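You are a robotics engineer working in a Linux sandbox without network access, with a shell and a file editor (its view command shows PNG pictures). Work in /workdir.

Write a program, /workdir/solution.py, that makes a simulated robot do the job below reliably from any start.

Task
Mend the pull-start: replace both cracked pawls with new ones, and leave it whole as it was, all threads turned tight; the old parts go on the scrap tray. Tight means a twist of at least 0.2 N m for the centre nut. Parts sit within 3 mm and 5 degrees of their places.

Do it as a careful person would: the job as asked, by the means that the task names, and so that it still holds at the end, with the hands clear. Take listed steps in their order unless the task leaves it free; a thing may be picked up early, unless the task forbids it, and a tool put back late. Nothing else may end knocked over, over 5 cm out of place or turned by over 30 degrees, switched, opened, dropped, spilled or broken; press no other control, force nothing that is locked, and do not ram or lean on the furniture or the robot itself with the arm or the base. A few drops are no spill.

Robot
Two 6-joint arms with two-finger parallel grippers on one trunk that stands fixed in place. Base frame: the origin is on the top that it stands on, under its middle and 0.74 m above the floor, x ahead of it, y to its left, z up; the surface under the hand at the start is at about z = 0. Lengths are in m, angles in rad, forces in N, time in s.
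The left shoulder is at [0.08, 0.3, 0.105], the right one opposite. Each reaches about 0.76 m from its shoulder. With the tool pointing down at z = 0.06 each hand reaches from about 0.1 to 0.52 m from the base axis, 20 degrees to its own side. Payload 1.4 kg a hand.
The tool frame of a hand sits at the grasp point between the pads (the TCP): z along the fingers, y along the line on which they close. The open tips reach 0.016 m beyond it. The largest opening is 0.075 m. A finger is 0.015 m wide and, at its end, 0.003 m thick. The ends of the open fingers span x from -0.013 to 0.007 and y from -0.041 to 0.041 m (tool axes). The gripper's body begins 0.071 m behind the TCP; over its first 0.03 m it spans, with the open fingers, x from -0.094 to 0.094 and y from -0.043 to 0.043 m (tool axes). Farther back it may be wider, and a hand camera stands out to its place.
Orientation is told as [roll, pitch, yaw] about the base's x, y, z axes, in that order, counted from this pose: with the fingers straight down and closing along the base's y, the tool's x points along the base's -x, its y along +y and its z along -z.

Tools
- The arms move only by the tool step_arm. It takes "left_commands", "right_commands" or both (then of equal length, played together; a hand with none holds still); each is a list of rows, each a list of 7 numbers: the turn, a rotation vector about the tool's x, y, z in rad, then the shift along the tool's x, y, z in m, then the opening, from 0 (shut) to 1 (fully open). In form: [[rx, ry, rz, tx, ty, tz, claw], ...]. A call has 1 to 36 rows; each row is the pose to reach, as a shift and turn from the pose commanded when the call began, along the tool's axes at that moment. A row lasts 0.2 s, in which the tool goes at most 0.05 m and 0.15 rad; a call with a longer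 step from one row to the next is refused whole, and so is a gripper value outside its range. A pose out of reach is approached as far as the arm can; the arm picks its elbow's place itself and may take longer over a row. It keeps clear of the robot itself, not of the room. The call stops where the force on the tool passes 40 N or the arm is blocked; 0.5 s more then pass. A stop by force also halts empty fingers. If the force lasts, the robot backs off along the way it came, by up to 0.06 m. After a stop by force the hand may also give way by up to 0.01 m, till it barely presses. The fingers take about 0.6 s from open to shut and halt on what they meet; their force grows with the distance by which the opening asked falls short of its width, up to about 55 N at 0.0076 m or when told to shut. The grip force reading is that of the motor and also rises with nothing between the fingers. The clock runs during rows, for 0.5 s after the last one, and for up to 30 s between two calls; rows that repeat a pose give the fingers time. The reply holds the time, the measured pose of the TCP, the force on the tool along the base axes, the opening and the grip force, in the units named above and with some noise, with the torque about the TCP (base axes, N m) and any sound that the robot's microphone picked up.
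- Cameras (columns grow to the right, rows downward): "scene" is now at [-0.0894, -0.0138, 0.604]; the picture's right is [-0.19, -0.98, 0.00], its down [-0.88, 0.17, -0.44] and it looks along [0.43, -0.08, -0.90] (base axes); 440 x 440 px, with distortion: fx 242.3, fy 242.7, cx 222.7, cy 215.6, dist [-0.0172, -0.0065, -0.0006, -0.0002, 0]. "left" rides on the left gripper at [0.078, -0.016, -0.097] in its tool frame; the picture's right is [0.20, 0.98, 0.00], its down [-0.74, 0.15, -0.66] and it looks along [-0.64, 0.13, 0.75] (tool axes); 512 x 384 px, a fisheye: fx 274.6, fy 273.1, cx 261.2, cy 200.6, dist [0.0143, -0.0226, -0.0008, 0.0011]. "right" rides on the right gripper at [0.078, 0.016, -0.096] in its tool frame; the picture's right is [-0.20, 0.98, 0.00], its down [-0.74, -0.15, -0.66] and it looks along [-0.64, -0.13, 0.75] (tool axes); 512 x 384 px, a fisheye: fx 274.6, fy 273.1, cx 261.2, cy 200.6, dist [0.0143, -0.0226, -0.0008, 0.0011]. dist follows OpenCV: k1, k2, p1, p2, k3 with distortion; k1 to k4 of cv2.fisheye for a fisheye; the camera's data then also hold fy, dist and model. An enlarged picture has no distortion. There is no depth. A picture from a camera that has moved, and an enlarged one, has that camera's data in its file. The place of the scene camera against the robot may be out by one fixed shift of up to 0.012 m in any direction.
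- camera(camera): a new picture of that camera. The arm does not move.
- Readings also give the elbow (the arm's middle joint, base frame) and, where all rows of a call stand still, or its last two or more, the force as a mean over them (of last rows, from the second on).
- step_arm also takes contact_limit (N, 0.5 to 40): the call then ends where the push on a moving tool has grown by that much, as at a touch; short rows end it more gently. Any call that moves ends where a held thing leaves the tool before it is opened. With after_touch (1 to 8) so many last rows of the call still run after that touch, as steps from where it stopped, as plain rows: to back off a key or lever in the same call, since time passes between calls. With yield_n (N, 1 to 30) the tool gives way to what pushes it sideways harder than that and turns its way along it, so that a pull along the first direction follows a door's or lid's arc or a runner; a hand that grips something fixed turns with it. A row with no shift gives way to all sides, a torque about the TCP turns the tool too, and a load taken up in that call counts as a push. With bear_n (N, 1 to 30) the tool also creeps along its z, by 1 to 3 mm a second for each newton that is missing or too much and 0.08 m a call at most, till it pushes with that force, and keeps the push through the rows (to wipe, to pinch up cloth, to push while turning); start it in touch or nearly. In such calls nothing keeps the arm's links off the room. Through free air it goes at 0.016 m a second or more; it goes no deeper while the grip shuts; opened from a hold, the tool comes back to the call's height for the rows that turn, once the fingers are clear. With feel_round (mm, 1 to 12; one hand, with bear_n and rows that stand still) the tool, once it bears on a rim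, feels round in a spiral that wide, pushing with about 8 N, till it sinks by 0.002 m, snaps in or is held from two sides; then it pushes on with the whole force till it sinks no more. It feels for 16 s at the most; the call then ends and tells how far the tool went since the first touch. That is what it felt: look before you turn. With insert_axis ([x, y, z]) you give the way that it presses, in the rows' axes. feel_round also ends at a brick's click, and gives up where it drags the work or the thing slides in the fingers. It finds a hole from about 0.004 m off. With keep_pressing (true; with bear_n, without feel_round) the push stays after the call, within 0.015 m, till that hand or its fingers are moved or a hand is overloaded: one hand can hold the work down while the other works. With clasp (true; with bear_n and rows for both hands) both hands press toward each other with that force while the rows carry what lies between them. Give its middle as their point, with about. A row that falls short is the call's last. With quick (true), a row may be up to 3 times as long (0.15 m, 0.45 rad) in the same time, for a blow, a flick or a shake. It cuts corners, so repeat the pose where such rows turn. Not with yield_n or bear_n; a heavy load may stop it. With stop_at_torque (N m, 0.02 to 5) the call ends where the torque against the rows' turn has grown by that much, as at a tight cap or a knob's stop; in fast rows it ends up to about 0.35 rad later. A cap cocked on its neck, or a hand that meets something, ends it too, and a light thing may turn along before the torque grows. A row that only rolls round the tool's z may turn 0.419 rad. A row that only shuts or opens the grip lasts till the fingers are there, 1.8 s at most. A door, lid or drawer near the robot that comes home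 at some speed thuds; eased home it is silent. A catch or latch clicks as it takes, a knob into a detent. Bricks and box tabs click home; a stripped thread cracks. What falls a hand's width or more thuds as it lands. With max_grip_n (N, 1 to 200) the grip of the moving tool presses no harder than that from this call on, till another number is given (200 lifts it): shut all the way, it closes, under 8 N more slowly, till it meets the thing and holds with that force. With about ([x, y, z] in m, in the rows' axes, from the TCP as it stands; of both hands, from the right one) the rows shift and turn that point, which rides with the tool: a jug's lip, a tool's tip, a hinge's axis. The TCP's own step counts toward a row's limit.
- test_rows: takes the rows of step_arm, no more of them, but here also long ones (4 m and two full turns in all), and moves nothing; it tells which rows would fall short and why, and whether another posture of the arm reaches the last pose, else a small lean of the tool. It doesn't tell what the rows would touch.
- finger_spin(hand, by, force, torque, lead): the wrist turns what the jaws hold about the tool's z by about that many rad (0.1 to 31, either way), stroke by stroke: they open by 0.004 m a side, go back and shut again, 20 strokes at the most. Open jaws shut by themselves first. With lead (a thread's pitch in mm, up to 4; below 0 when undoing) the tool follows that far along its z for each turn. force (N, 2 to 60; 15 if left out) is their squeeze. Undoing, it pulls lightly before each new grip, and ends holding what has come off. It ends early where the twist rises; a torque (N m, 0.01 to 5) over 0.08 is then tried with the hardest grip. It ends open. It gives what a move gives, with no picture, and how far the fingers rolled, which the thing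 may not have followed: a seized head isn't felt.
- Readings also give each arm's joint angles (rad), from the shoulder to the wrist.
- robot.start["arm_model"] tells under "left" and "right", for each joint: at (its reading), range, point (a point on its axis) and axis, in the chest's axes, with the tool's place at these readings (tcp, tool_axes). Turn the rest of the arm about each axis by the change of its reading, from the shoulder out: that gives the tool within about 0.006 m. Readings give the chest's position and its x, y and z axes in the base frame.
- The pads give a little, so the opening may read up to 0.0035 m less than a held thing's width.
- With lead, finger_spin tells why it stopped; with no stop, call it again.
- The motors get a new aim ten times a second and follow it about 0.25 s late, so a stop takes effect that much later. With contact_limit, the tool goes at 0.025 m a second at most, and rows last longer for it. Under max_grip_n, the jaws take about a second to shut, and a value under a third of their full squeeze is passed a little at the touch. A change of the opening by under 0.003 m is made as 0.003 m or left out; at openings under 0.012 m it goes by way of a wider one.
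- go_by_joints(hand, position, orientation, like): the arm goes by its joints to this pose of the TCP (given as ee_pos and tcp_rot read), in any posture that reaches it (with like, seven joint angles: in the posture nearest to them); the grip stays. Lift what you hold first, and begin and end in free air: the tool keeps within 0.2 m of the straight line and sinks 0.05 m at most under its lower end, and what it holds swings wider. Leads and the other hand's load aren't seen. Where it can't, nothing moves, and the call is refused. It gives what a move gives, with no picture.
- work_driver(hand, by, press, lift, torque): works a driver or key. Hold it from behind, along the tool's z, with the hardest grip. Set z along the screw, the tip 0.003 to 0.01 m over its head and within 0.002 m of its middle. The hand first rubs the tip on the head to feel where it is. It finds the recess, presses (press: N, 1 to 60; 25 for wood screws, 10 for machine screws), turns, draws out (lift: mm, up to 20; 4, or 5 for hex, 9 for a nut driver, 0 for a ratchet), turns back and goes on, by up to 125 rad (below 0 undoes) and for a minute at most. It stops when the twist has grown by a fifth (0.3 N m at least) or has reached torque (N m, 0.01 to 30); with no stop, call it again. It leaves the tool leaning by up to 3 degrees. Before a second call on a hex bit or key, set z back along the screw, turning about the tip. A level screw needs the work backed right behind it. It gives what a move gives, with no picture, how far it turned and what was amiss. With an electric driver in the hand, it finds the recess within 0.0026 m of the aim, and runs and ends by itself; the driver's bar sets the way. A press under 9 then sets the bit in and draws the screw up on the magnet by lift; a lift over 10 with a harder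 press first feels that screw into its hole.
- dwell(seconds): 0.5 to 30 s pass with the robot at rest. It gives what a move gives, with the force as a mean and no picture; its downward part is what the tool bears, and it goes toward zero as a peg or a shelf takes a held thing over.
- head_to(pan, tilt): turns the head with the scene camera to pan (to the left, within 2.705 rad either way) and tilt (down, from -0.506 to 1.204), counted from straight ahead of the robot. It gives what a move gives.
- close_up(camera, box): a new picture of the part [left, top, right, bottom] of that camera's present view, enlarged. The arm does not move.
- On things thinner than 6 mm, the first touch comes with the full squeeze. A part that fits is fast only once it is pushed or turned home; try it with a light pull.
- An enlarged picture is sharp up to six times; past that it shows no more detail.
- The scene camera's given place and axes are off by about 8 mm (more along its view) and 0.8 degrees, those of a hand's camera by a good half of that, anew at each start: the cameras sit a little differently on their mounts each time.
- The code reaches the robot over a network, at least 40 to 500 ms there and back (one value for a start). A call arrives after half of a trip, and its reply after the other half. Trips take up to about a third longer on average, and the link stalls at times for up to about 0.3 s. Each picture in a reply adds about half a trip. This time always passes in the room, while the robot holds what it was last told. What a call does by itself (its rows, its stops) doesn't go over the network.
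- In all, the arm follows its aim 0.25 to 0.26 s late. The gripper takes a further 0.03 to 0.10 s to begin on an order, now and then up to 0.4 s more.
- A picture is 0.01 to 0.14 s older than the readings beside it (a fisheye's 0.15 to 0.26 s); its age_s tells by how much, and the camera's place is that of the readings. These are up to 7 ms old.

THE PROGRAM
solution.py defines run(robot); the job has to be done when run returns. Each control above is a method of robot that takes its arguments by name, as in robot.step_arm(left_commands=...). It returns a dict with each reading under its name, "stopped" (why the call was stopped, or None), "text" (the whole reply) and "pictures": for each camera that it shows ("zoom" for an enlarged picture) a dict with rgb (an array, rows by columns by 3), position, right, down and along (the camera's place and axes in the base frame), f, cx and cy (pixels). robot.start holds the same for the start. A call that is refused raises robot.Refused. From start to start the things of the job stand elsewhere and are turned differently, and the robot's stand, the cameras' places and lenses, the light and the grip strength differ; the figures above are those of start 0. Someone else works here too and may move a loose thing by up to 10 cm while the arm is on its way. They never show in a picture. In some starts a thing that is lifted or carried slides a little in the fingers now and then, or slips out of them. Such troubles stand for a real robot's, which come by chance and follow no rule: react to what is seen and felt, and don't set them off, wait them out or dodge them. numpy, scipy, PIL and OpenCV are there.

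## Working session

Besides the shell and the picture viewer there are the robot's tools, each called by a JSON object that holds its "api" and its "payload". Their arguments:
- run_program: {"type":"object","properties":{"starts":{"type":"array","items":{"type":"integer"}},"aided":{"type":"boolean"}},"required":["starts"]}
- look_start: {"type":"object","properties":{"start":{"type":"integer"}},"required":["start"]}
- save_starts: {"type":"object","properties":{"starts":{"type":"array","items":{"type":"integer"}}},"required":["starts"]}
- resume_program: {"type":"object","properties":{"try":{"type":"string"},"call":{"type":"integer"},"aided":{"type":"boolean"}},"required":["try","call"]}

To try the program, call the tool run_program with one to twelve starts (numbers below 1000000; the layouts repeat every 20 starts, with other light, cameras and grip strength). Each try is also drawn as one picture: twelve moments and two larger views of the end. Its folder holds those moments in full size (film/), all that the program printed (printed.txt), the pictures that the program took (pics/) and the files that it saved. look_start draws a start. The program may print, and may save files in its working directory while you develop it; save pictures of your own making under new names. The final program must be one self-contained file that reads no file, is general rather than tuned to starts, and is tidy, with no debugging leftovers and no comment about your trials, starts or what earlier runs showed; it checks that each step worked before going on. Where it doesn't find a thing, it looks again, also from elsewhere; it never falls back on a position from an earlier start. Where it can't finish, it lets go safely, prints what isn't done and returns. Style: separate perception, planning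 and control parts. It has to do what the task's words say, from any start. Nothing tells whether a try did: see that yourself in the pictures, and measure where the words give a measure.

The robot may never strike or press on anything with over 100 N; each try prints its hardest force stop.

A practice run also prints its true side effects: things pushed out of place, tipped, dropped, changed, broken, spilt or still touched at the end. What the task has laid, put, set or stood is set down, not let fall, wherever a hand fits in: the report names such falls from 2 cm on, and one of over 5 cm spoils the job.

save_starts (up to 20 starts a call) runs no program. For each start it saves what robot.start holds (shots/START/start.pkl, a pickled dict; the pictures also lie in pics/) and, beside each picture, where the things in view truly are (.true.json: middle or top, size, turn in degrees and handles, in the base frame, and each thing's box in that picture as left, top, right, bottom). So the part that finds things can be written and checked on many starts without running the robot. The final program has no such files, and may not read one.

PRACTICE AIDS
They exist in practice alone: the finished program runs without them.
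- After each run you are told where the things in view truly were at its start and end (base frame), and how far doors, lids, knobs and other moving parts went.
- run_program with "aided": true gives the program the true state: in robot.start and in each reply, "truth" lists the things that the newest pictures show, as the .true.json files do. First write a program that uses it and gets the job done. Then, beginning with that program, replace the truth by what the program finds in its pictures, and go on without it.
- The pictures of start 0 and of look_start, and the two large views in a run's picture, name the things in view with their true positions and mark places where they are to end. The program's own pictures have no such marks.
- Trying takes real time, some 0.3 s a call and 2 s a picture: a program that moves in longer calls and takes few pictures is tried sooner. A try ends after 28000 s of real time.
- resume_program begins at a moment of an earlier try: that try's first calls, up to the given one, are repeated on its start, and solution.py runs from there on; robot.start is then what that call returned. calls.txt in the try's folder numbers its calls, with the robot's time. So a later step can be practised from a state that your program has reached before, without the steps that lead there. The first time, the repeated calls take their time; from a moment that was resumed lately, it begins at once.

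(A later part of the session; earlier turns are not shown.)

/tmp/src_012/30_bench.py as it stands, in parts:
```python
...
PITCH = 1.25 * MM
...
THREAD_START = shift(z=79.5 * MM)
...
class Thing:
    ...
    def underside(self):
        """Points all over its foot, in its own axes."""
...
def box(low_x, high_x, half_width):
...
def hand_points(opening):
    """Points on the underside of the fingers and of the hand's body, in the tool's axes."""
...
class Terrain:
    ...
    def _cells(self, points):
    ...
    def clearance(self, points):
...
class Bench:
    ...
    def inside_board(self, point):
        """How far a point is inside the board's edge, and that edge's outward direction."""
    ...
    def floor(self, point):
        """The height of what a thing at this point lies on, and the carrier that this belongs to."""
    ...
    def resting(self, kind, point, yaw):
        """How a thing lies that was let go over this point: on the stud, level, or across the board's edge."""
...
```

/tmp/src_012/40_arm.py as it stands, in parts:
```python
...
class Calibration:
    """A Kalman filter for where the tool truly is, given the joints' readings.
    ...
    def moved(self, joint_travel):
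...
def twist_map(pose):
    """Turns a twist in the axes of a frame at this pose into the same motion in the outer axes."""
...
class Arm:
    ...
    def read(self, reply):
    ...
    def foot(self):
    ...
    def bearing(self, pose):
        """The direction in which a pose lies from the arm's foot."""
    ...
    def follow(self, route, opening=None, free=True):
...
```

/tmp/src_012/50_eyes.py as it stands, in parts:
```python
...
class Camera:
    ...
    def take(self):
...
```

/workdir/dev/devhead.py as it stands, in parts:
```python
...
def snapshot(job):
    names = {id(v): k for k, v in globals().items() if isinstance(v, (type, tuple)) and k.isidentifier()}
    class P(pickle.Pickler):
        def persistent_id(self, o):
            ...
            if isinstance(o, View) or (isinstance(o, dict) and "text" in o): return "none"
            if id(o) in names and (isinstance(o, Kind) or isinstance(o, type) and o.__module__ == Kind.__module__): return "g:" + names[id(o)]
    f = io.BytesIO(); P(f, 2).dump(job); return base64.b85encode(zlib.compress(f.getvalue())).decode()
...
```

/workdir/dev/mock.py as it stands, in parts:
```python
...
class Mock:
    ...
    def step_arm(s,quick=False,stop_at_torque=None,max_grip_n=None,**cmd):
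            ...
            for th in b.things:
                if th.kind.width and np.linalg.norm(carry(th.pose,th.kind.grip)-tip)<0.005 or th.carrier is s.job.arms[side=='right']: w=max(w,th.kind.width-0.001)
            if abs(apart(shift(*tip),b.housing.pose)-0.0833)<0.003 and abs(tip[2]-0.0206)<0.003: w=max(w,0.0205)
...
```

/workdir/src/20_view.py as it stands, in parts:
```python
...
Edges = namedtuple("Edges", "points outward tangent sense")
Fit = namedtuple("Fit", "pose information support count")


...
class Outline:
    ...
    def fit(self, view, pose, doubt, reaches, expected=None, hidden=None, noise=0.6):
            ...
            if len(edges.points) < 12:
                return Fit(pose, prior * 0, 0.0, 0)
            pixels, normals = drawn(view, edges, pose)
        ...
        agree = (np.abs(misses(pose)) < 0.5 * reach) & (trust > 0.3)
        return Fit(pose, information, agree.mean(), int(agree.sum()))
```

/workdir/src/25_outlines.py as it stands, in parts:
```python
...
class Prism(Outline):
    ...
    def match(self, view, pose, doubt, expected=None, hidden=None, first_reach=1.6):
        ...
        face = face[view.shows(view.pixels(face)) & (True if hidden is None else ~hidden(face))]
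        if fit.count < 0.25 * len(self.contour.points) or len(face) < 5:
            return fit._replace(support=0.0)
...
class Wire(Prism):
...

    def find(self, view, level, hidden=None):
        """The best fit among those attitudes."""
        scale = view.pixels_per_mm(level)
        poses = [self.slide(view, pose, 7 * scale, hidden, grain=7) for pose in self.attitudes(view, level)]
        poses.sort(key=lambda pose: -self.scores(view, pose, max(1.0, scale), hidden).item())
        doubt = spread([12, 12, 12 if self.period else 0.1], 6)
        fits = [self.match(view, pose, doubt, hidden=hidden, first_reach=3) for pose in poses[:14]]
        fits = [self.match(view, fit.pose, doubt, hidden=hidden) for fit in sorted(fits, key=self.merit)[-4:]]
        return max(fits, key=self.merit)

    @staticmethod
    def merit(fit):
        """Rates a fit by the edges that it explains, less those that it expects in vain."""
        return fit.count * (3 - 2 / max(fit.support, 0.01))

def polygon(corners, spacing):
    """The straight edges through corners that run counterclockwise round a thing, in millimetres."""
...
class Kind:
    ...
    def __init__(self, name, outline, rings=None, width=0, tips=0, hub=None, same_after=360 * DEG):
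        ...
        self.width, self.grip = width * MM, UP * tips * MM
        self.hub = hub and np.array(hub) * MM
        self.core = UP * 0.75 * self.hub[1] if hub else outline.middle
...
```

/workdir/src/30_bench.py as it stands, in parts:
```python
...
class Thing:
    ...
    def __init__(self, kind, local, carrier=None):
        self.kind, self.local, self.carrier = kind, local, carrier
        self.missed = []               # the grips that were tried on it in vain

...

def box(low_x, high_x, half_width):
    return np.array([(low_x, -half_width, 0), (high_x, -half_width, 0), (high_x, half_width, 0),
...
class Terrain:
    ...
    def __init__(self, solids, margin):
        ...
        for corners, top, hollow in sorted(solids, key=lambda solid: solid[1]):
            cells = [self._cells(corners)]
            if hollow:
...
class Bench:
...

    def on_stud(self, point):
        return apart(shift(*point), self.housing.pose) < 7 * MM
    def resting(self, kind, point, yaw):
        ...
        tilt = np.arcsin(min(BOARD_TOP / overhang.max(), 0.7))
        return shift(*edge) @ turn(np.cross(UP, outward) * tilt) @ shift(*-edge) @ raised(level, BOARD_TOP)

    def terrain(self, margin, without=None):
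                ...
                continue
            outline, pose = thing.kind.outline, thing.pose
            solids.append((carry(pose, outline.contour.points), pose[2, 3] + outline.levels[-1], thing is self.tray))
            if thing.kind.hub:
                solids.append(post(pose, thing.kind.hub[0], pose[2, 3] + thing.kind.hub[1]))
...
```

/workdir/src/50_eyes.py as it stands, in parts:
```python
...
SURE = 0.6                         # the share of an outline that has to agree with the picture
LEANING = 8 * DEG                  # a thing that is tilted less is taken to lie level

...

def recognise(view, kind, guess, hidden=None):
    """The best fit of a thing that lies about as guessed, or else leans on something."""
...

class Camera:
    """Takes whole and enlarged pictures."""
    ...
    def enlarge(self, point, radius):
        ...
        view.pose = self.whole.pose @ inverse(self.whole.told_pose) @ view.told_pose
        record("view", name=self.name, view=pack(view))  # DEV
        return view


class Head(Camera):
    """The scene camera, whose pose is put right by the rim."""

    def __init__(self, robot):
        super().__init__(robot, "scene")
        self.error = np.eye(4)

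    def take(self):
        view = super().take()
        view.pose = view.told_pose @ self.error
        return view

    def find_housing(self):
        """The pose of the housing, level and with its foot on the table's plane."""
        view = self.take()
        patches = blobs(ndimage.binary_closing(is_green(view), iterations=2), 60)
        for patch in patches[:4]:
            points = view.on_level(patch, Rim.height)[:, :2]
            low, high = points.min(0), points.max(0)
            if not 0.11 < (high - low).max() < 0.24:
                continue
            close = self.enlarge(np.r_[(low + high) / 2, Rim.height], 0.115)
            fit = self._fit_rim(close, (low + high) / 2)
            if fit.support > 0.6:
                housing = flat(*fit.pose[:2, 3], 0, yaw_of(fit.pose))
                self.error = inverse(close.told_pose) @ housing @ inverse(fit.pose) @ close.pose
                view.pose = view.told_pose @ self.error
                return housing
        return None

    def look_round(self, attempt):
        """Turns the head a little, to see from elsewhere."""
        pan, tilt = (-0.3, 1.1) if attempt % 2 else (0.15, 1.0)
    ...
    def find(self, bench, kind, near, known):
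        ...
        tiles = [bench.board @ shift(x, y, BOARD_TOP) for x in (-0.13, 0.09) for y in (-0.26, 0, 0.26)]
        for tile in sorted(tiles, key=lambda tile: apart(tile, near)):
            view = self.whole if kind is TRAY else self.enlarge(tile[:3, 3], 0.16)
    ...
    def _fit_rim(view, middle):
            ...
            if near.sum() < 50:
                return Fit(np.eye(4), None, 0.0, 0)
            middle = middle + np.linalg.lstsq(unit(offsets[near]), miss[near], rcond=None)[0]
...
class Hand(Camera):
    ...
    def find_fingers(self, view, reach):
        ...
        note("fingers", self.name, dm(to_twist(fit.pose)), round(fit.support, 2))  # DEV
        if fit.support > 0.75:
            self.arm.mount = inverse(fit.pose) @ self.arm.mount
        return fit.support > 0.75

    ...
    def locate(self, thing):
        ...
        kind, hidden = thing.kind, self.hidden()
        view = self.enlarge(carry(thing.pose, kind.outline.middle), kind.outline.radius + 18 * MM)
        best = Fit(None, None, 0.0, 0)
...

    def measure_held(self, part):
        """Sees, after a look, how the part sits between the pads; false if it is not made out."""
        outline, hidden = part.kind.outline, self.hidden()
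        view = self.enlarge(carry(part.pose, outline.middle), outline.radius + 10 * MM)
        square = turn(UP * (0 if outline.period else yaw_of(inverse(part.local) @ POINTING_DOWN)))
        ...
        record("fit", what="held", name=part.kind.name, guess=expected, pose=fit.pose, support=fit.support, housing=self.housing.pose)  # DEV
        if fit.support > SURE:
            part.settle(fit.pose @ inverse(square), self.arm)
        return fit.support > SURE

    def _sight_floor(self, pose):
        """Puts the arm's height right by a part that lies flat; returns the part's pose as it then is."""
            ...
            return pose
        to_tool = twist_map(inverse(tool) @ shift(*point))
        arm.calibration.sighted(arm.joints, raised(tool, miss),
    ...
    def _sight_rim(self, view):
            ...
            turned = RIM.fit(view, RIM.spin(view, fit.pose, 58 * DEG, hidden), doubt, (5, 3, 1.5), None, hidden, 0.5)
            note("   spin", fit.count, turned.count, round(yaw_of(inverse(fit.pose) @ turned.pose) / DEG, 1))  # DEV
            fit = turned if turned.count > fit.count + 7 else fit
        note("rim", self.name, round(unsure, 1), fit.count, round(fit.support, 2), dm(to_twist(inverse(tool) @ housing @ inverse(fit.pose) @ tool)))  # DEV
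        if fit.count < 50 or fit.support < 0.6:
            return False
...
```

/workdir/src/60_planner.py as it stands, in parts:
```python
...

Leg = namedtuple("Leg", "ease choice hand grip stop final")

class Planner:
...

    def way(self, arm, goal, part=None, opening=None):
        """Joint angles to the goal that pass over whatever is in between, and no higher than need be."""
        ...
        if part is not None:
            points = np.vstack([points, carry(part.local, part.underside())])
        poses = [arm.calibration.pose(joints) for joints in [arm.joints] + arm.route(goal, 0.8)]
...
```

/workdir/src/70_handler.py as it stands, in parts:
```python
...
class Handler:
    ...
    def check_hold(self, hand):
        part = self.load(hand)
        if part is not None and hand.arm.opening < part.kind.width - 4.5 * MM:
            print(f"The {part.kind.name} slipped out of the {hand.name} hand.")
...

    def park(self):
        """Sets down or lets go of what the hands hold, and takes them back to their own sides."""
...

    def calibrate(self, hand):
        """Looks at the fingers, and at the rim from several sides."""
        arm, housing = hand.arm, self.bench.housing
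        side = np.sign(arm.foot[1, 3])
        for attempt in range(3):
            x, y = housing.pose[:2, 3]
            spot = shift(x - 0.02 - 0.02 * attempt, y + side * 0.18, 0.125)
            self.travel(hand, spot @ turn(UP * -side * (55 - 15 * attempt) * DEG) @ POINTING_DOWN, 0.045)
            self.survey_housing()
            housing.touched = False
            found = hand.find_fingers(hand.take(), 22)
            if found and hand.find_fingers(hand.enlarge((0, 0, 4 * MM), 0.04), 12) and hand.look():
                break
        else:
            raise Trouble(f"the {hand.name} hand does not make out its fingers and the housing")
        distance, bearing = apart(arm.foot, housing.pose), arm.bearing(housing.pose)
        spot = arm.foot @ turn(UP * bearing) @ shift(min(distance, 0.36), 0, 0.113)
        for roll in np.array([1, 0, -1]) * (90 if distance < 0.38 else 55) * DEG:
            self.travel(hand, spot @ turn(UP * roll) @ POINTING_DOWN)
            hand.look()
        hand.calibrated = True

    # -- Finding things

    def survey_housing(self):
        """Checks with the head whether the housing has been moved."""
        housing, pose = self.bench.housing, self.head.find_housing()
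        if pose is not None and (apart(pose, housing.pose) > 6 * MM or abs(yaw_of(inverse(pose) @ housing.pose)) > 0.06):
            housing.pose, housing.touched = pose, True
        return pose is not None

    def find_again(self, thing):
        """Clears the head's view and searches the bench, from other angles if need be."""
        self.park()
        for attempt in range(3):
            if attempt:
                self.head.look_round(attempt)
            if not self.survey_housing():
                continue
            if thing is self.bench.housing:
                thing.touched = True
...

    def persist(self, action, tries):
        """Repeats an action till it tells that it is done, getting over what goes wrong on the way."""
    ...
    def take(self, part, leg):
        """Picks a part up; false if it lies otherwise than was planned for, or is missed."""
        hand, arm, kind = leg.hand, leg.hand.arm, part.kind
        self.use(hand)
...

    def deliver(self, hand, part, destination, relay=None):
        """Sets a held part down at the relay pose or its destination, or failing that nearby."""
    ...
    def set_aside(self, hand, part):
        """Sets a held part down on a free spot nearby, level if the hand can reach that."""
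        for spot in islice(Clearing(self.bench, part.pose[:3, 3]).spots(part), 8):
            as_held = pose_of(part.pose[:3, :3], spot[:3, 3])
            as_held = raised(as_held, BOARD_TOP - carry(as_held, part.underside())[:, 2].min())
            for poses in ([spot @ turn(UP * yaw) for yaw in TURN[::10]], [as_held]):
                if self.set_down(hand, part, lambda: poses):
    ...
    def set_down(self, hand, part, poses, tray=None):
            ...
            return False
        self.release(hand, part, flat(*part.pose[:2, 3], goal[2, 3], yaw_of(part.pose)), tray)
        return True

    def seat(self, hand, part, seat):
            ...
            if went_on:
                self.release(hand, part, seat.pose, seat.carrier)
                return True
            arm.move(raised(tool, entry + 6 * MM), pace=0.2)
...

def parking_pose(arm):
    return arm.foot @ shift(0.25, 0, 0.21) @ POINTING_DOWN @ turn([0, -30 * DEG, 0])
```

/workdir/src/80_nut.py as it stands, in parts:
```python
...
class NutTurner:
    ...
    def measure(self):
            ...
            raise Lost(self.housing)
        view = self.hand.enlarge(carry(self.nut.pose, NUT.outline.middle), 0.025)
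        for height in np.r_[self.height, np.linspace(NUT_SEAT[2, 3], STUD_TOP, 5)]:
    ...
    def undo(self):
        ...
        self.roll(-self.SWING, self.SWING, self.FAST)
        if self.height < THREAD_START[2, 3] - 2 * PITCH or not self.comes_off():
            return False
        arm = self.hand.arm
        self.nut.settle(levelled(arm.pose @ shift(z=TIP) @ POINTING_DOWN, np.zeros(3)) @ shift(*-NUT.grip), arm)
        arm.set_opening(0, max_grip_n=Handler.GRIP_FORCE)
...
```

View /tmp/a.png

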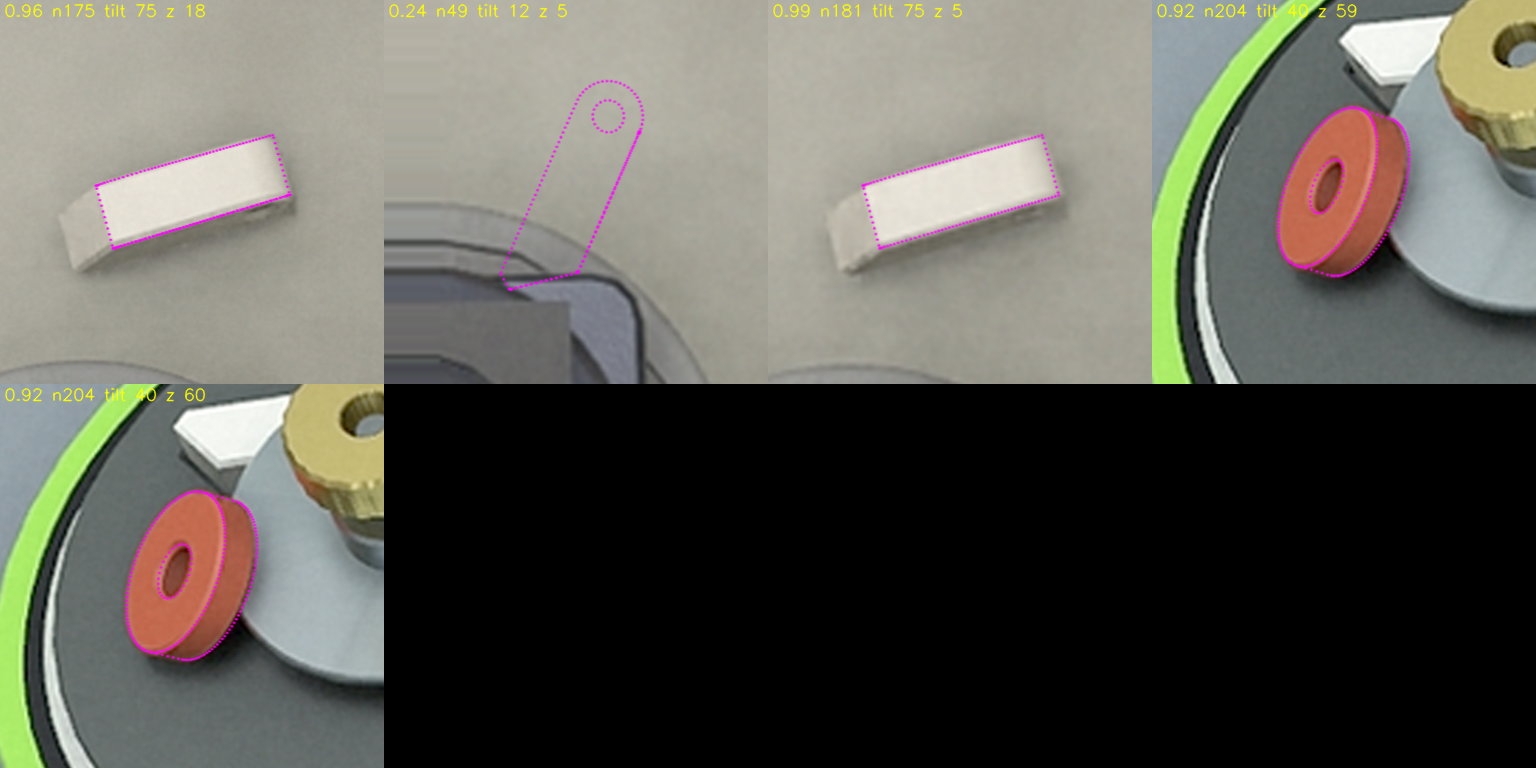

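```bash
cd /workdir && cat > /tmp/e.py <<'E'
exec(open('/workdir/dev/ed.py').read())
ed('20','''Fit = namedtuple("Fit", "pose information support count")
''','''# Support is the share of an outline that agrees with the picture, at these pixels.
Fit = namedtuple("Fit", "pose information support pixels", defaults=(None, None, 0.0, ()))
''','''                return Fit(pose, prior * 0, 0.0, 0)''','''                return Fit(pose)''',
'''agree.mean(), int(agree.sum()))''','''agree.mean(), targets[agree])''')
ed('25','''        if fit.count < 0.25 *''','''        if len(fit.pixels) < 0.25 *''')
between('25','    def find(self, view, level','def polygon','''    def find(self, view, level, hidden=None):
        """Of those attitudes, the fit that explains the most edges and expects the fewest in vain."""
        scale, doubt = view.pixels_per_mm(level), spread([10, 10, 10 if self.period else 0.1], 6)

        def merit(fit):
            return len({tuple(cell) for cell in np.round(np.array(fit.pixels) / scale)}) * fit.support

        poses = [self.slide(view, pose, 7 * scale, hidden, grain=7) for pose in self.attitudes(view, level)]
        fits = sorted((self.match(view, pose, doubt, hidden=hidden, first_reach=3) for pose in poses), key=merit)
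        return max((self.match(view, fit.pose, doubt, hidden=hidden) for fit in fits[-6:]), key=merit)


''')
# ---- bench
between('30','''        self.missed = []''','def box(','''        self.width = kind.width        # between the pads, as it was last gripped
        self.missed = []               # the tool's poses at which it was gripped in vain

    @property
    def pose(self):
        return self.local if self.carrier is None else self.carrier.pose @ self.local

    @property
    def middle(self):
        return carry(self.pose, self.kind.outline.middle)

    def settle(self, pose, carrier):
        self.local, self.carrier = pose if carrier is None else inverse(carrier.pose) @ pose, carrier

    def body(self):
        """Points all over its foot and top, in its own axes."""
        corners = self.kind.outline.corners[::4]
        return np.vstack([corners * [share, share, 1] for share in (1, 0.65, 0.3)])

    def misses(self, tool):
        """How often it has been missed by a hand that was turned like this."""
        return sum(np.linalg.norm(to_twist(inverse(tool) @ other)[:3]) < 8 * DEG for other in self.missed)


def lowest_corner(kind, pose):
    corners = carry(pose, kind.outline.corners)
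    return corners[np.argmin(corners[:, 2])]


''')
ed('30','''            cells = [self._cells(corners)]''','''            cells = [cv2.convexHull(self._cells(corners))]''',
'''    def on_stud(self, point):''','''    def put(self, thing, pose):
        """Notes that a thing lies at this pose, and what it rides on."""
        thing.settle(pose, None if thing.kind is TRAY else self.floor(carry(pose, thing.kind.core))[1])

    def put_down(self, part):
        """Notes that a part lies under where it was held."""
        self.put(part, self.resting(part.kind, part.middle, yaw_of(part.pose)))

    def on_stud(self, point):''',
'''        return shift(*edge) @ turn(np.cross(UP, outward) * tilt) @ shift(*-edge) @ raised(level, BOARD_TOP)''',
'''        return turned_about(edge, np.cross(UP, outward) * tilt) @ raised(level, BOARD_TOP)''',
'''            outline, pose = thing.kind.outline, thing.pose
            solids.append((carry(pose, outline.contour.points), pose[2, 3] + outline.levels[-1], thing is self.tray))
''','''            pose, corners = thing.pose, carry(thing.pose, thing.kind.outline.corners)
            solids.append((corners, corners[:, 2].max(), thing is self.tray))
''')
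# ---- eyes
ed('50','''LEANING = 8 * DEG ''','''CLEAR = 0.9                        # a share that leaves no doubt about which way up a thing lies
LEANING = 8 * DEG ''')
between('50','def recognise(','class Camera:','''def touching(view, bench, kind, pose):
    """A tumbled thing's pose, slid along the line of sight till its lowest corner is on the floor."""
    sight = carry(pose, kind.core) - view.pose[:3, 3]
    for _ in range(2):
        corner = lowest_corner(kind, pose)
        pose = shift(*(sight / sight[2] * (bench.floor(corner)[0] - corner[2]))) @ pose
    return pose


def fit_resting(view, kind, guess, hidden):
    """The fit of a thing that lies about as guessed."""
    tilt = 3 if tilt_of(guess) > LEANING else 0.2
    spin = 10 if kind.outline.period else 0.1
    height = 0.3 if view.pose[2, 3] > 0.4 else 3       # from afar a thing's size says little about its height
    return kind.outline.match(view, guess, spread([tilt, tilt, spin], [5, 5, height]), hidden=hidden)


def fit_tumbled(view, kind, guess, hidden):
    """The fit of a thing that lies about there in any attitude, told as upright as its kind allows."""
    fit, middle = kind.wire.find(view, levelled(guess, kind.outline.middle), hidden), kind.outline.middle
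    pose = min((fit.pose @ turned_about(middle, ALONG * roll) for roll in np.arange(0, 6, kind.same_after)), key=tilt_of)
    if not kind.outline.period:
        pose = shift(*pose[:3, 3]) @ turn_between(UP, pose[:3, 2])
    note("   tumbled", kind.name, round(fit.support, 2), round(tilt_of(fit.pose) / DEG), carry(fit.pose, middle) / MM)  # DEV
    record("wire", name=kind.name, guess=guess, pose=fit.pose, support=fit.support)  # DEV
    return fit._replace(pose=pose)


''')
between('50','''        record("view", name=self.name, view=pack(view))  # DEV
        return view
''','class Head(','''        record("view", name=self.name, view=pack(view))  # DEV
        return view

    def hidden(self):
        return None

    def scan(self, bench, kind, tiles, radius, known):
        """Yields the poses of things of a kind within the tiles, but the known ones; level ones come first."""
        hidden, glimpses, known = self.hidden(), [], list(known)

        def is_new(pose):
            return all(apart(pose @ shift(*kind.core), other @ shift(*kind.core)) > 0.012 for other in known)

        def glimpse():
            for tile in tiles:
                view = self.whole if kind is TRAY else self.enlarge(tile[:3, 3], radius + 0.02)
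                for guess in kind.outline.search(view, tile, radius, hidden):
                    glimpses.append((view, grounded(view, bench, kind, guess)))
                    yield glimpses[-1]

        for fitter, candidates, enough in ((fit_resting, glimpse(), SURE), (fit_tumbled, glimpses, SURE + 0.1)):
            for view, guess in candidates:
                if not is_new(guess) or fitter(view, kind, guess, hidden).support < 0.7 * enough:
                    continue
                close = self.enlarge(guess[:3, 3], kind.outline.radius + 0.015)
                fit = fitter(close, kind, guess, hidden)
                pose = fit.pose if fitter is fit_resting else touching(close, bench, kind, fit.pose)
                note("scan", self.name, kind.name, fitter.__name__, dm(to_twist(pose)), round(fit.support, 2))  # DEV
                if fit.support > enough and is_new(pose):
                    known.append(pose)
                    yield pose
            if kind.wire is None:
                return


''')
between('50','''        for tile in sorted(tiles, key''','    @staticmethod','''        return self.scan(bench, kind, sorted(tiles, key=lambda tile: apart(tile, near)), 0.14, known)

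''')
ed('50','''                return Fit(np.eye(4), None, 0.0, 0)''','''                return Fit()''',
'''        if fit.support > 0.75:
            self.arm.mount = inverse(fit.pose) @ self.arm.mount
        return fit.support > 0.75''','''        if fit.support > SURE:
            self.arm.mount = inverse(fit.pose) @ self.arm.mount
        return fit.support > SURE''',
'''turned.count > fit.count + 7''','''len(turned.pixels) > len(fit.pixels) + 7''',
'''note("   spin", fit.count, turned.count,''','''note("   spin", len(fit.pixels), len(turned.pixels),''',
'''round(unsure, 1), fit.count,''','''round(unsure, 1), len(fit.pixels),''',
'''        if fit.count < 50 or fit.support < 0.6:''','''        if len(fit.pixels) < 50 or fit.support < 0.7:''')
between('50','''        view = self.enlarge(carry(thing.pose, kind.outline.middle), kind.outline.radius + 18''','    def measure_held','''        view = self.enlarge(thing.middle, kind.outline.radius + 18 * MM)
        guesses = kind.outline.search(view, levelled(thing.pose, kind.outline.middle), 18 * MM, hidden)[:3]
        if thing.carrier is None:
            guesses = [grounded(view, self.bench, kind, guess) for guess in guesses]
        best = max((fit_resting(view, kind, guess, hidden) for guess in guesses),
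                   key=lambda fit: fit.support, default=Fit())
        if guesses: note("locate", kind.name, dm(to_twist(inverse(thing.pose) @ best.pose)), round(best.support, 2))  # DEV
        record("fit", what="locate", name=kind.name, guess=thing.pose, pose=best.pose, support=best.support, housing=self.housing.pose)  # DEV
        if kind.wire and (best.support < (CLEAR if kind is NEW_PAWL else SURE) or tilt_of(thing.pose) > 3 * LEANING):
            other = max((fit_tumbled(view, kind, guess, hidden) for guess in guesses[:1] + [thing.pose]),
                        key=lambda fit: fit.support)
            if other.support > SURE and (best.support < SURE or tilt_of(inverse(best.pose) @ other.pose) > 2 * LEANING):
                best = other
        if best.support < SURE:
            raise Lost(thing)
        self.bench.put(thing, best.pose)
        if thing.carrier is None and kind is not TRAY:
            thing.settle(self._sight_floor(thing), None)

''')
ed('50','''        view = self.enlarge(carry(part.pose, outline.middle), outline.radius + 10 * MM)''','''        view = self.enlarge(part.middle, outline.radius + 10 * MM)''')
between('50','    def _sight_floor(','''        to_tool = twist_map(inverse(tool) @ shift(*point))''','''    def _sight_floor(self, part):
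        """Puts the arm's height right by a part that lies on the bench; returns the part's pose as it then is."""
        arm, pose, point = self.arm, part.pose, lowest_corner(part.kind, part.pose)
        miss, tool = self.bench.floor(point)[0] - point[2], arm.pose
        if abs(miss) > 8 * MM or abs(self.bench.inside_board(point)[0]) < 0.008:
            return pose
''')
# ---- planner
between('60','Leg = namedtuple','    def way(','''Leg = namedtuple("Leg", "ease hand grip width stop final", defaults=(-1.0, None, None, None, None, False))


class Planner:
    """Rates grips by how far the joints stay from their limits, and joins them into legs."""
    AMPLE, FAIR = 0.3, 0.13

    def __init__(self, bench, hands):
        self.bench, self.hands = bench, hands
        self.middle = Clearing(bench, (bench.board[0, 3] - 0.05, 0, 0))

    def ease(self, hand, tool, width, terrain):
        """The joints' margin at a grip, or -1 where the hand has no room."""
        if terrain.clearance(carry(tool, hand_points(width + PLAY))) < 0:
            return -1.0
        margin = hand.arm.margin(raised(tool, HOVER))
        return min(margin, self.AMPLE) - 0.02 * abs(hand.arm.roll(tool))

    @staticmethod
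    def lying(part):
        """The pose by which a part is gripped."""
        return part.pose if tilt_of(part.pose) > LEANING else levelled(part.pose, part.kind.grip)

    def leg(self, part, destination, at_work):
        """How to take a part to its destination, or else to a spot from which it can get there."""
        terrain, best = self.bench.terrain(2 * MM, without=part), Leg()
        if tilt_of(part.pose) <= LEANING:
            best = self._carrying(part, destination, terrain, at_work)
        for most in np.array([70, 55, 0]) * DEG:
            if best.ease < 0:
                best = self._righting(part, most, terrain)
        if best.ease < 0:
            raise Trouble(f"no hand has room and reach for the {part.kind.name}")
        return best

    def release_pose(self, hand, part, poses):
        """Of these poses of a held part, the one that the hand reaches best as it holds it, or None."""
        terrain = self.bench.terrain(2 * MM, without=part)
        eases = [self.ease(hand, pose @ inverse(part.local), part.width, terrain) for pose in poses]
        return poses[int(np.argmax(eases))] if max(eases, default=-1) > -0.05 else None

    # -- Parts that lie level

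    def _carrying(self, part, destination, terrain, at_work):
        kind, goals = part.kind, destination.poses(part)
        grips, leans = zip(*level_grips(kind))

        def rate(poses):
            return np.array([[[self.ease(hand, pose @ grip, kind.width, terrain) for grip in grips]
                              for hand in self.hands] for pose in poses]) - 0.35 * np.abs(leans)

        def choose(eases, stops, final):
            stop, hand, grip = np.unravel_index(np.argmax(eases), eases.shape)
            return Leg(eases.max(), self.hands[hand], grips[grip], kind.width, stops[stop], final)

        if not goals:
            raise Trouble(f"there is no place for the {kind.name}")
        here, there = rate([self.lying(part)])[0], rate(goals)
        here[[hand is not at_work for hand in self.hands]] -= 0.02
        here *= [0.5 ** part.misses(part.pose @ grip) for grip in grips]
        if isinstance(destination, Seat) and kind.outline.period:        # best with the pawl's hole in view
            there *= [0.1 if grip[0, 0] > 0 else 1 for grip in grips]
        best = choose(np.minimum(here, there), goals, True)
        for spot in islice(self.middle.spots(part), 4):
            if best.ease > self.FAIR:
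                break
            stops = [spot @ turn(UP * yaw) for yaw in TURN[::10]]
            between = rate(stops)
            onward = np.minimum(between, there.max(0)).max((1, 2))
            relay = choose(np.minimum(np.minimum(here, between), onward[:, None, None]), stops, False)
            if relay.ease > best.ease + 0.03:
                best = relay
        return best

    # -- Parts that lean or have tumbled

    def _righting(self, part, most, terrain):
        """How to lay a part on a free spot, turned toward upright by no more than the given angle."""
        picks = []
        for grips, width, laid, worth in righting_grips(part, most):
            roomy = (grip for grip in grips if terrain.clearance(carry(part.pose @ grip, hand_points(width + PLAY))) > 0)
            for grip in islice(roomy, 1):
                worth *= 0.5 ** part.misses(part.pose @ grip)
                picks += [(Leg(worth * self.ease(hand, part.pose @ grip, width, terrain), hand, grip, width, laid), worth)
                          for hand in self.hands]
        best, spots = Leg(), list(islice(self.middle.spots(part), 3))
        for pick, worth in sorted(picks, key=lambda pair: -pair[0].ease)[:20]:
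            for stop in (spot @ turn(UP * yaw) @ pick.stop for spot in spots for yaw in TURN[::10]):
                if pick.ease > max(best.ease, 0):
                    ease = min(pick.ease, worth * self.ease(pick.hand, stop @ pick.grip, pick.width, terrain))
                    best = pick._replace(ease=ease, stop=stop) if ease > best.ease else best
        return best

    # -- Getting there

''')
ed('60','''part.underside()''','''part.body()''','''Leg = namedtuple(''','''def level_grips(kind):
    """The tool's poses in the axes of a part that lies level, each with its lean."""
    yaws = (0, np.pi) if kind.outline.period else TURN[::15]
    return [(raised(flat(*kind.grip, yaw), 6.5 * MM * abs(np.sin(lean))) @ POINTING_DOWN
             @ turn(ACROSS * lean) @ shift(z=-TIP), lean) for lean in np.array([0, 10, -10, 20, -20]) * DEG for yaw in yaws]


def righting_grips(part, most):
    """Ways to turn a part toward upright about the line on which the pads close.

    Yields the tool's poses in the part's axes (from a deep grip to a shallow one), the width between
    the pads, the turned part's pose over the origin, and a worth that is 1 for a hand that stays upright.
    """
    kind, up = part.kind, part.pose[2, :3]
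    if kind.outline.period:
        sizes = np.ptp(kind.outline.corners, axis=0)
        lines = [(way * axis, size) for axis, size in zip(np.eye(3), sizes) for way in (1, -1)]
    else:
        lines = [(turn(UP * angle)[:3, 0], kind.width) for angle in TURN[::5]]
    for line, width in lines:
        start = unit(up - (up @ line) * line)
        needed = np.arctan2(np.cross(start, UP) @ line, start[2])
        stands_it_on_end = kind.outline.period and abs(line[1]) > 0.5 and abs(needed) > most + 25 * DEG
        if abs(up @ line) > 0.6 or most and (abs(line[2]) > 0.5 or stands_it_on_end):
            continue
        angle = np.clip(needed, -most, most)
        laid = turn_between(carry(turn(line * angle), start), UP) @ shift(*-kind.core)
        laid = raised(laid, -lowest_corner(kind, laid)[2])
        for lean in angle / 2 + np.array([0, 5, -5, 12, -12, 20, -20, 30, -30]) * DEG:
            back = carry(turn(line * lean), start)
            tool = pose_of(np.stack([np.cross(back, line), line, -back], 1), kind.core)
            worth = (np.cos(max(abs(lean), abs(lean - angle))) * (1 - (up @ line) ** 2)) ** 2
            yield [tool @ shift(z=depth * MM - TIP) for depth in (4, 2.5, 1)], width, laid, worth


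Leg = namedtuple(''')
# ---- handler
between('70','''        if part is not None and hand.arm.opening''','    def park(','''        if part is not None and hand.arm.opening < part.width - 4.5 * MM:
            print(f"The {part.kind.name} slipped out of the {hand.name} hand.")
            self.bench.put_down(part)
            self.bench.housing.touched |= part.carrier is self.bench.housing
            hand.arm.follow(hand.arm.route(raised(hand.arm.pose, 0.015)), part.width + PLAY)
            raise Lost(part)

''')
between('70','    def calibrate(','    def persist(','''    def calibrate(self, hand):
        """Starts afresh, with looks at the fingers and at the rim from several sides."""
        arm, housing = hand.arm, self.bench.housing
        side = np.sign(arm.foot[1, 3])
        for attempt in range(3):
            arm.calibration = Calibration(arm.linkage)
            x, y = housing.pose[:2, 3]
            spot = shift(x - 0.02 - 0.01 * attempt, y + side * 0.18, 0.125)
            self.travel(hand, spot @ turn(UP * -side * (55 + 8 * attempt) * DEG) @ POINTING_DOWN, 0.045)
            self.survey_housing()
            housing.touched = False
            found = hand.find_fingers(hand.take(), 22)
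            if not (found and hand.find_fingers(hand.enlarge((0, 0, 4 * MM), 0.04), 12) and hand.look()):
                continue
            distance, sightings = apart(arm.foot, housing.pose), 0
            spot = arm.foot @ turn(UP * arm.bearing(housing.pose)) @ shift(min(distance, 0.36), 0, 0.113)
            for roll in np.array([1, 0, -1]) * (90 if distance < 0.38 else 55) * DEG:
                self.travel(hand, spot @ turn(UP * roll) @ POINTING_DOWN)
                sightings += hand.look()
            if sightings >= 2:
                hand.calibrated = True
                return
        raise Trouble(f"the {hand.name} hand does not make out its fingers and the housing")

    # -- Finding things

    def survey_housing(self):
        """Checks with the head whether the housing has been moved."""
        housing, pose = self.bench.housing, self.head.find_housing()
        if pose is not None: note("survey", dm(to_twist(inverse(housing.pose) @ pose))[2:5], housing.touched)  # DEV
        if pose is not None and np.abs(to_twist(inverse(pose) @ housing.pose) / spread(2.5, 4)).max() > 1:
            housing.pose, housing.touched = pose, True
        return pose is not None

    def find_again(self, thing):
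        """Clears the head's view and searches the bench; a hand that has lost the housing is calibrated anew."""
        housing, loser = self.bench.housing, self.at_work
        self.park()
        if thing is housing:
            if not any(self.survey_housing() for _ in self.head.angles()):
                raise Trouble("the housing is not to be found")
            for hand in self.hands:
                hand.calibrated &= hand is not loser
            return
        pose = next(self.sightings(thing), None)
        if pose is None:
            raise Trouble(f"the {thing.kind.name} is not to be found")
        self.bench.put(thing, pose)

    def sightings(self, thing):
        """Yields where a lost thing is seen: by the head from several angles, then by a hand from two sides."""
        bench, near = self.bench, thing.pose
        known = [other.pose for other in bench.things if other is not thing and other.kind is thing.kind]
        for _ in self.head.angles():
            self.survey_housing()
            yield from self.head.find(bench, thing.kind, near, known)
        for hand in sorted(self.hands, key=lambda hand: apart(hand.arm.foot, near)):
            for roll in (-70 * DEG, 70 * DEG):
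                tool = flat(*near[:2, 3], 0.115, hand.arm.bearing(near) + roll) @ POINTING_DOWN
                if self.planner.ease(hand, tool, FULL_OPENING, bench.terrain(2 * MM)) > -0.15:
                    self.use(hand)
                    self.travel(hand, tool, FULL_OPENING)
                    hand.look()
                    yield from hand.scan(bench, thing.kind, [levelled(near, thing.kind.core)], 0.08, known)

''')
between('70','''        hand, arm, kind = leg.hand''','    def deliver(','''        hand, arm = leg.hand, leg.hand.arm
        self.use(hand)
        planned = self.planner.lying(part)
        self.travel(hand, withdrawn(planned @ leg.grip, HOVER), leg.width + PLAY)
        hand.locate(part)
        pose, part.width = self.planner.lying(part), leg.width
        if np.abs(to_twist(inverse(planned) @ pose) / spread(8, 8)).max() > 1:
            return False
        goal = pose @ leg.grip
        route = arm.route(withdrawn(goal, 0.6 * HOVER), 0.5)
        if not arm.follow(route + arm.route(goal, 0.3, route[-1])) or arm.pose[2, 3] > goal[2, 3] + 4 * MM:
            return self.miss(hand, part)
        arm.home_in(goal, 1.2 * MM)
        arm.set_opening(0, max_grip_n=self.GRIP_FORCE)
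        on_housing = part.carrier is self.bench.housing
        self.bench.housing.touched |= on_housing
        note("grip", part.kind.name, round(arm.opening / MM, 1), dm(to_twist(inverse(arm.pose) @ goal)))  # DEV
        if not -3.5 * MM < arm.opening - leg.width < 1.5 * MM:
            return self.miss(hand, part)
        self.hold(part, leg)
        if on_housing:
            top = STUD_TOP if self.bench.on_stud(part.middle) else PIN_TOP
            rise = max(top + 7 * MM - lowest_corner(part.kind, part.pose)[2], 5 * MM)
            arm.follow(arm.route(raised(arm.pose, rise), 0.15), free=False)
            self.check_hold(hand)
            hand.look()
        return True

    def miss(self, hand, part):
        """Gives up a grip that has not taken the part, so that another is tried next."""
        part.missed.append(hand.arm.pose)
        self.let_go(hand, part)
        return False

    @staticmethod
    def hold(part, leg):
        """Notes that the pads have centred the part between them and squared it up."""
        arm, core = leg.hand.arm, part.kind.core
        local = inverse(arm.pose) @ part.pose
        squared = turn_between(local[:3, :3] @ leg.grip[:3, 1], ACROSS) @ pose_of(local[:3, :3])
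        part.local, part.carrier = shift(*carry(local, core) * [1, 0, 1]) @ squared @ shift(*-core), arm

    def let_go(self, hand, part):
        arm = hand.arm
        arm.set_opening(part.width + PLAY)
        arm.move(withdrawn(arm.pose, HOVER), pace=0.4)

    def release(self, hand, part):
        """Lets go of a part that rests on something, and looks at how it lies."""
        self.bench.put_down(part)
        self.let_go(hand, part)
        hand.locate(part)

''')
ed('70','''        for spot in islice(Clearing(self.bench, part.pose[:3, 3]).spots(part), 8):
            as_held = pose_of(part.pose[:3, :3], spot[:3, 3])
            as_held = raised(as_held, BOARD_TOP - carry(as_held, part.underside())[:, 2].min())
''','''        for spot in islice(Clearing(self.bench, part.middle).spots(part), 8):
            as_held = pose_of(part.pose[:3, :3], spot[:3, 3])
            as_held = raised(as_held, BOARD_TOP - lowest_corner(part.kind, as_held)[2])
''','''        self.release(hand, part, flat(*part.pose[:2, 3], goal[2, 3], yaw_of(part.pose)), tray)
''','''        self.release(hand, part)
''','''                self.release(hand, part, seat.pose, seat.carrier)
''','''                self.release(hand, part)
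''','''def parking_pose(arm):''','''def withdrawn(tool, distance):
    """The tool's pose when it has risen by this much, as steeply as it can along its pads."""
    return shift(*distance * unit(UP - tool[2, 1] * tool[:3, 1])) @ tool


def parking_pose(arm):''')
between('50','    def look_round(','    def find(','''    def angles(self):
        """Yields at once, and then after each of two turns of the head, to see from elsewhere."""
        yield
        for pan, tilt in ((-0.3, 1.1), (0.15, 1.0)):
            self.robot.head_to(pan=pan, tilt=tilt)
            yield

''')
ed('90','''        for attempt in range(3):
            if attempt:
                self.head.look_round(attempt)
''','''        for _ in self.head.angles():
''')
ed('80','''        view = self.hand.enlarge(carry(self.nut.pose, NUT.outline.middle), 0.025)''','''        view = self.hand.enlarge(self.nut.middle, 0.025)''',
'''        if self.height < THREAD_START[2, 3] - 2 * PITCH or not self.comes_off():''','''        if self.height < THREAD_START[2, 3] or not self.comes_off():''',
'''        self.nut.settle(levelled(arm.pose @ shift(z=TIP) @ POINTING_DOWN, np.zeros(3)) @ shift(*-NUT.grip), arm)''','''        self.nut.settle(flat(*carry(arm.pose, UP * TIP) - NUT.grip, yaw_of(arm.pose @ POINTING_DOWN)), arm)''')
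E
python3 /tmp/e.py && sed -i 's/isinstance(o, Kind) or isinstance(o, type) and o.__module__ == Kind.__module__/isinstance(o, Kind) or isinstance(o, type) and o.__module__ == Kind.__module__/; s/isinstance(v, (type, tuple))/isinstance(v, (type, tuple, Kind))/' dev/devhead.py && sed -i 's/^def _loc(s,t): .*/def _loc(s,t): s.bench.put(t,t.pose)/; s/np.linalg.norm(carry(th.pose,th.kind.grip)-tip)<0.005 or/np.linalg.norm(carry(th.pose,th.kind.core)-tip)<0.007 or/; s/w=max(w,th.kind.width-0.001)/w=max(w,th.width-0.001)/' dev/mock.py && python3 dev/mock.py 0 2 3 4 7 9 12 15 && python3 /tmp/v.py 2>&1 | tail -3
```

```text
Could not undo the centre nut: The truth value of an array with more than one element is ambiguous. Use a.any() or a.all().
Not done: undo the centre nut; set the nut aside; take the washer off; take the retainer off; scrap the first cracked pawl; scrap the second cracked pawl; fit the first new pawl; fit the second new pawl; fit the retainer; fit the washer; start the nut; run the nut down; tighten the nut.
Could not take the hands clear: The truth value of an array with more than one element is ambiguous. Use a.any() or a.all().
0 sim 6 calls 2 cpu 0 
Could not undo the centre nut: The truth value of an array with more than one element is ambiguous. Use a.any() or a.all().
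Not done: undo the centre nut; set the nut aside; take the washer off; take the retainer off; scrap the first cracked pawl; scrap the second cracked pawl; fit the first new pawl; fit the second new pawl; fit the retainer; fit the washer; start the nut; run the nut down; tighten the nut.
Could not take the hands clear: The truth value of an array with more than one element is ambiguous. Use a.any() or a.all().
2 sim 6 calls 2 cpu 0 
Could not undo the centre nut: The truth value of an array with more than one element is ambiguous. Use a.any() or a.all().
Not done: undo the centre nut; set the nut aside; take the washer off; take the retainer off; scrap the first cracked pawl; scrap the second cracked pawl; fit the first new pawl; fit the second new pawl; fit the retainer; fit the washer; start the nut; run the nut down; tighten the nut.
Could not take the hands clear: The truth value of an array with more than one element is ambiguous. Use a.any() or a.all().
3 sim 6 calls 2 cpu 0 
Could not undo the centre nut: The truth value of an array with more than one element is ambiguous. Use a.any() or a.all().
Not done: undo the centre nut; set the nut aside; take the washer off; take the retainer off; scrap the first cracked pawl; scrap the second cracked pawl; fit the first new pawl; fit the second new pawl; fit the retainer; fit the washer; start the nut; run the nut down; tighten the nut.
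Could not take the hands clear: The truth value of an array with more than one element is ambiguous. Use a.any() or a.all().
4 sim 6 calls 2 cpu 0 
Could not undo the centre nut: The truth value of an array with more than one element is ambiguous. Use a.any() or a.all().
Not done: undo the centre nut; set the nut aside; take the washer off; take the retainer off; scrap the first cracked pawl; scrap the second cracked pawl; fit the first new pawl; fit the second new pawl; fit the retainer; fit the washer; start the nut; run the nut down; tighten the nut.
Could not take the hands clear: The truth value of an array with more than one element is ambiguous. Use a.any() or a.all().
7 sim 6 calls 2 cpu 0 
Could not undo the centre nut: The truth value of an array with more than one element is ambiguous. Use a.any() or a.all().
Not done: undo the centre nut; set the nut aside; take the washer off; take the retainer off; scrap the first cracked pawl; scrap the second cracked pawl; fit the first new pawl; fit the second new pawl; fit the retainer; fit the washer; start the nut; run the nut down; tighten the nut.
Could not take the hands clear: The truth value of an array with more than one element is ambiguous. Use a.any() or a.all().
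9 sim 6 calls 2 cpu 0 
Could not undo the centre nut: The truth value of an array with more than one element is ambiguous. Use a.any() or a.all().
Not done: undo the centre nut; set the nut aside; take the washer off; take the retainer off; scrap the first cracked pawl; scrap the second cracked pawl; fit the first new pawl; fit the second new pawl; fit the retainer; fit the washer; start the nut; run the nut down; tighten the nut.
Could not take the hands clear: The truth value of an array with more than one element is ambiguous. Use a.any() or a.all().
12 sim 6 calls 2 cpu 0 
Could not undo the centre nut: The truth value of an array with more than one element is ambiguous. Use a.any() or a.all().
Not done: undo the centre nut; set the nut aside; take the washer off; take the retainer off; scrap the first cracked pawl; scrap the second cracked pawl; fit the first new pawl; fit the second new pawl; fit the retainer; fit the washer; start the nut; run the nut down; tighten the nut.
Could not take the hands clear: The truth value of an array with more than one element is ambiguous. Use a.any() or a.all().
15 sim 6 calls 2 cpu 0 
012_start24 0.6 0.0 0.92 [0.07 0.64 0.76] [302.96  82.64  59.4 ] [0.32, 0.087, 0.055]
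4 [440 440] [117.11 219.88] 1.9
012_start24 0.6 0.0 0.92 [0.03 0.65 0.76] [298.65  80.78  59.56] [0.32, 0.087, 0.055]
```

```bash
cd /workdir && sed -i 's/        self.hub = hub and np.array(hub) \* MM/        self.hub = hub and [size * MM for size in hub]/' src/25_outlines.py && python3 dev/mock.py 0 2 4 7 9 12 15 2>&1 | cut -c1-220 && python3 /tmp/v.py 2>&1 | grep start27
```

```text
Both pawls are replaced and the nut is tight.
0 sim 575 calls 226 cpu 13 wL0.26 rL0.29 cR0.15 cL0.18~ cR0.27 nL0.2~ nL0.2 nL0.28 rL0.29 wL0.26 nL0.23
Both pawls are replaced and the nut is tight.
2 sim 529 calls 209 cpu 11 wL0.27 rL0.3 cL0.21 cL0.16 nL0.26 nL0.21 rL0.3 wL0.27 nL0.23
Both pawls are replaced and the nut is tight.
4 sim 562 calls 221 cpu 18 wL0.23 rL0.23 cR0.15 cR0.12 nR0.23~ nL0.13 nR0.27~ nL0.25 rL0.23 wL0.23 nL0.23
Both pawls are replaced and the nut is tight.
7 sim 554 calls 218 cpu 12 wL0.26 rL0.29 cL0.18 cL0.15 nR0.26~ nL0.18 nL0.27 rL0.29 wL0.26 nL0.23
Both pawls are replaced and the nut is tight.
9 sim 608 calls 232 cpu 14 wL0.23 rL0.27 cR0.15 cL0.23~ cR0.23 nR0.26~ nL0.25 nR0.27~ nL0.21 rL0.27 wL0.23 nL0.23
Both pawls are replaced and the nut is tight.
12 sim 605 calls 234 cpu 15 wL0.25 rL0.28 cR0.15 cL0.24~ cR0.26 nR0.26~ nL0.26 nR0.26~ nL0.26 rL0.28 wL0.25 nL0.23
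Both pawls are replaced and the nut is tight.
15 sim 525 calls 208 cpu 11 wL0.26 rL0.29 cL0.22 cL0.15 nL0.18 nL0.28 rL0.29 wL0.26 nL0.23
012_start27 1.1 0.29 0.96 [ 0.97 -0.    0.26] [ 71.37 -31.32  17.66] [0.079, -0.037, 0.007]
012_start27 1.1 0.0 0.26 [-0.1 -0.8  0.6] [ 53.64 -15.4    8.92] [0.079, -0.037, 0.007]
012_start27 1.0 0.43 0.77 [0.99 0.1  0.01] [ 66.35 -27.51  30.45] [0.079, -0.037, 0.007]
```

```bash
cd /workdir && cat > dev/wire.py <<'E'
exec(open('/workdir/dev/fits.py').read())
def cropfit(v,wire,fit,r=0.032,hidden=None,extra='',size=384):
    p=carry(fit.pose,wire.middle); c=v.pixels(p); ppm=v.pixels_per_mm(shift(*p)); s=size/(2*r/MM*ppm)
    im=cv2.resize((255*(v.rgb/255)**0.8).astype(np.uint8),None,fx=s,fy=s,interpolation=cv2.INTER_CUBIC)
    overlay(v,wire,fit.pose,hidden,scale=s,img=im)
    for q in fit.pixels: cv2.circle(im,tuple(int(round(x*16)) for x in (q+.5)*s-.5),14,(0,255,0),-1,cv2.LINE_AA,4)
    return label(cv2.getRectSubPix(im,(size,size),tuple(map(float,(c+.5)*s))),f'{fit.support:.2f} n{len(fit.pixels)} t{tilt_of(fit.pose)/DEG:.0f} p{np.arcsin(fit.pose[2,0])/DEG:.0f} z{p[2]/MM:.0f} {extra}')
E
cat > /tmp/v.py <<'E'
exec(open('/workdir/dev/wire.py').read())
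L=load('012_start27')['log']; kind=NEW_PAWL; W=kind.wire
V=[unpack(e['view']) for e in L if e['kind']=='view' and e['name']=='scene'][-70:]
p=np.array([0.075,-0.033,0.007]); ims=[]
V=sorted([v for v in V if v.shows(v.pixels(p),60)],key=lambda v:-v.pixels_per_mm(shift(*p)))
for view in V[1:3]:
    level=kind.outline.search(view,shift(*(p-W.middle)),0.03)[0]; self=W; hidden=None
    scale, doubt = view.pixels_per_mm(level), spread([10, 10, 10 if self.period else 0.1], 6)
    def merit(fit): return len({tuple(cell) for cell in np.round(np.array(fit.pixels) / scale)}) * fit.support
    poses = [self.slide(view, pose, 7 * scale, hidden, grain=7) for pose in self.attitudes(view, level)]
    fits = sorted((self.match(view, pose, doubt, hidden=hidden, first_reach=3) for pose in poses), key=merit)[::-1]
    true=[f for f in fits if abs(f.pose[2,1])>0.97]
    ims+=[cropfit(view,W,f,extra=f'm{merit(f):.0f}') for f in fits[:2]+true[:2]]
mont(ims,4,cell=384)
E
python3 /tmp/v.py
```

```text
(no output)
```

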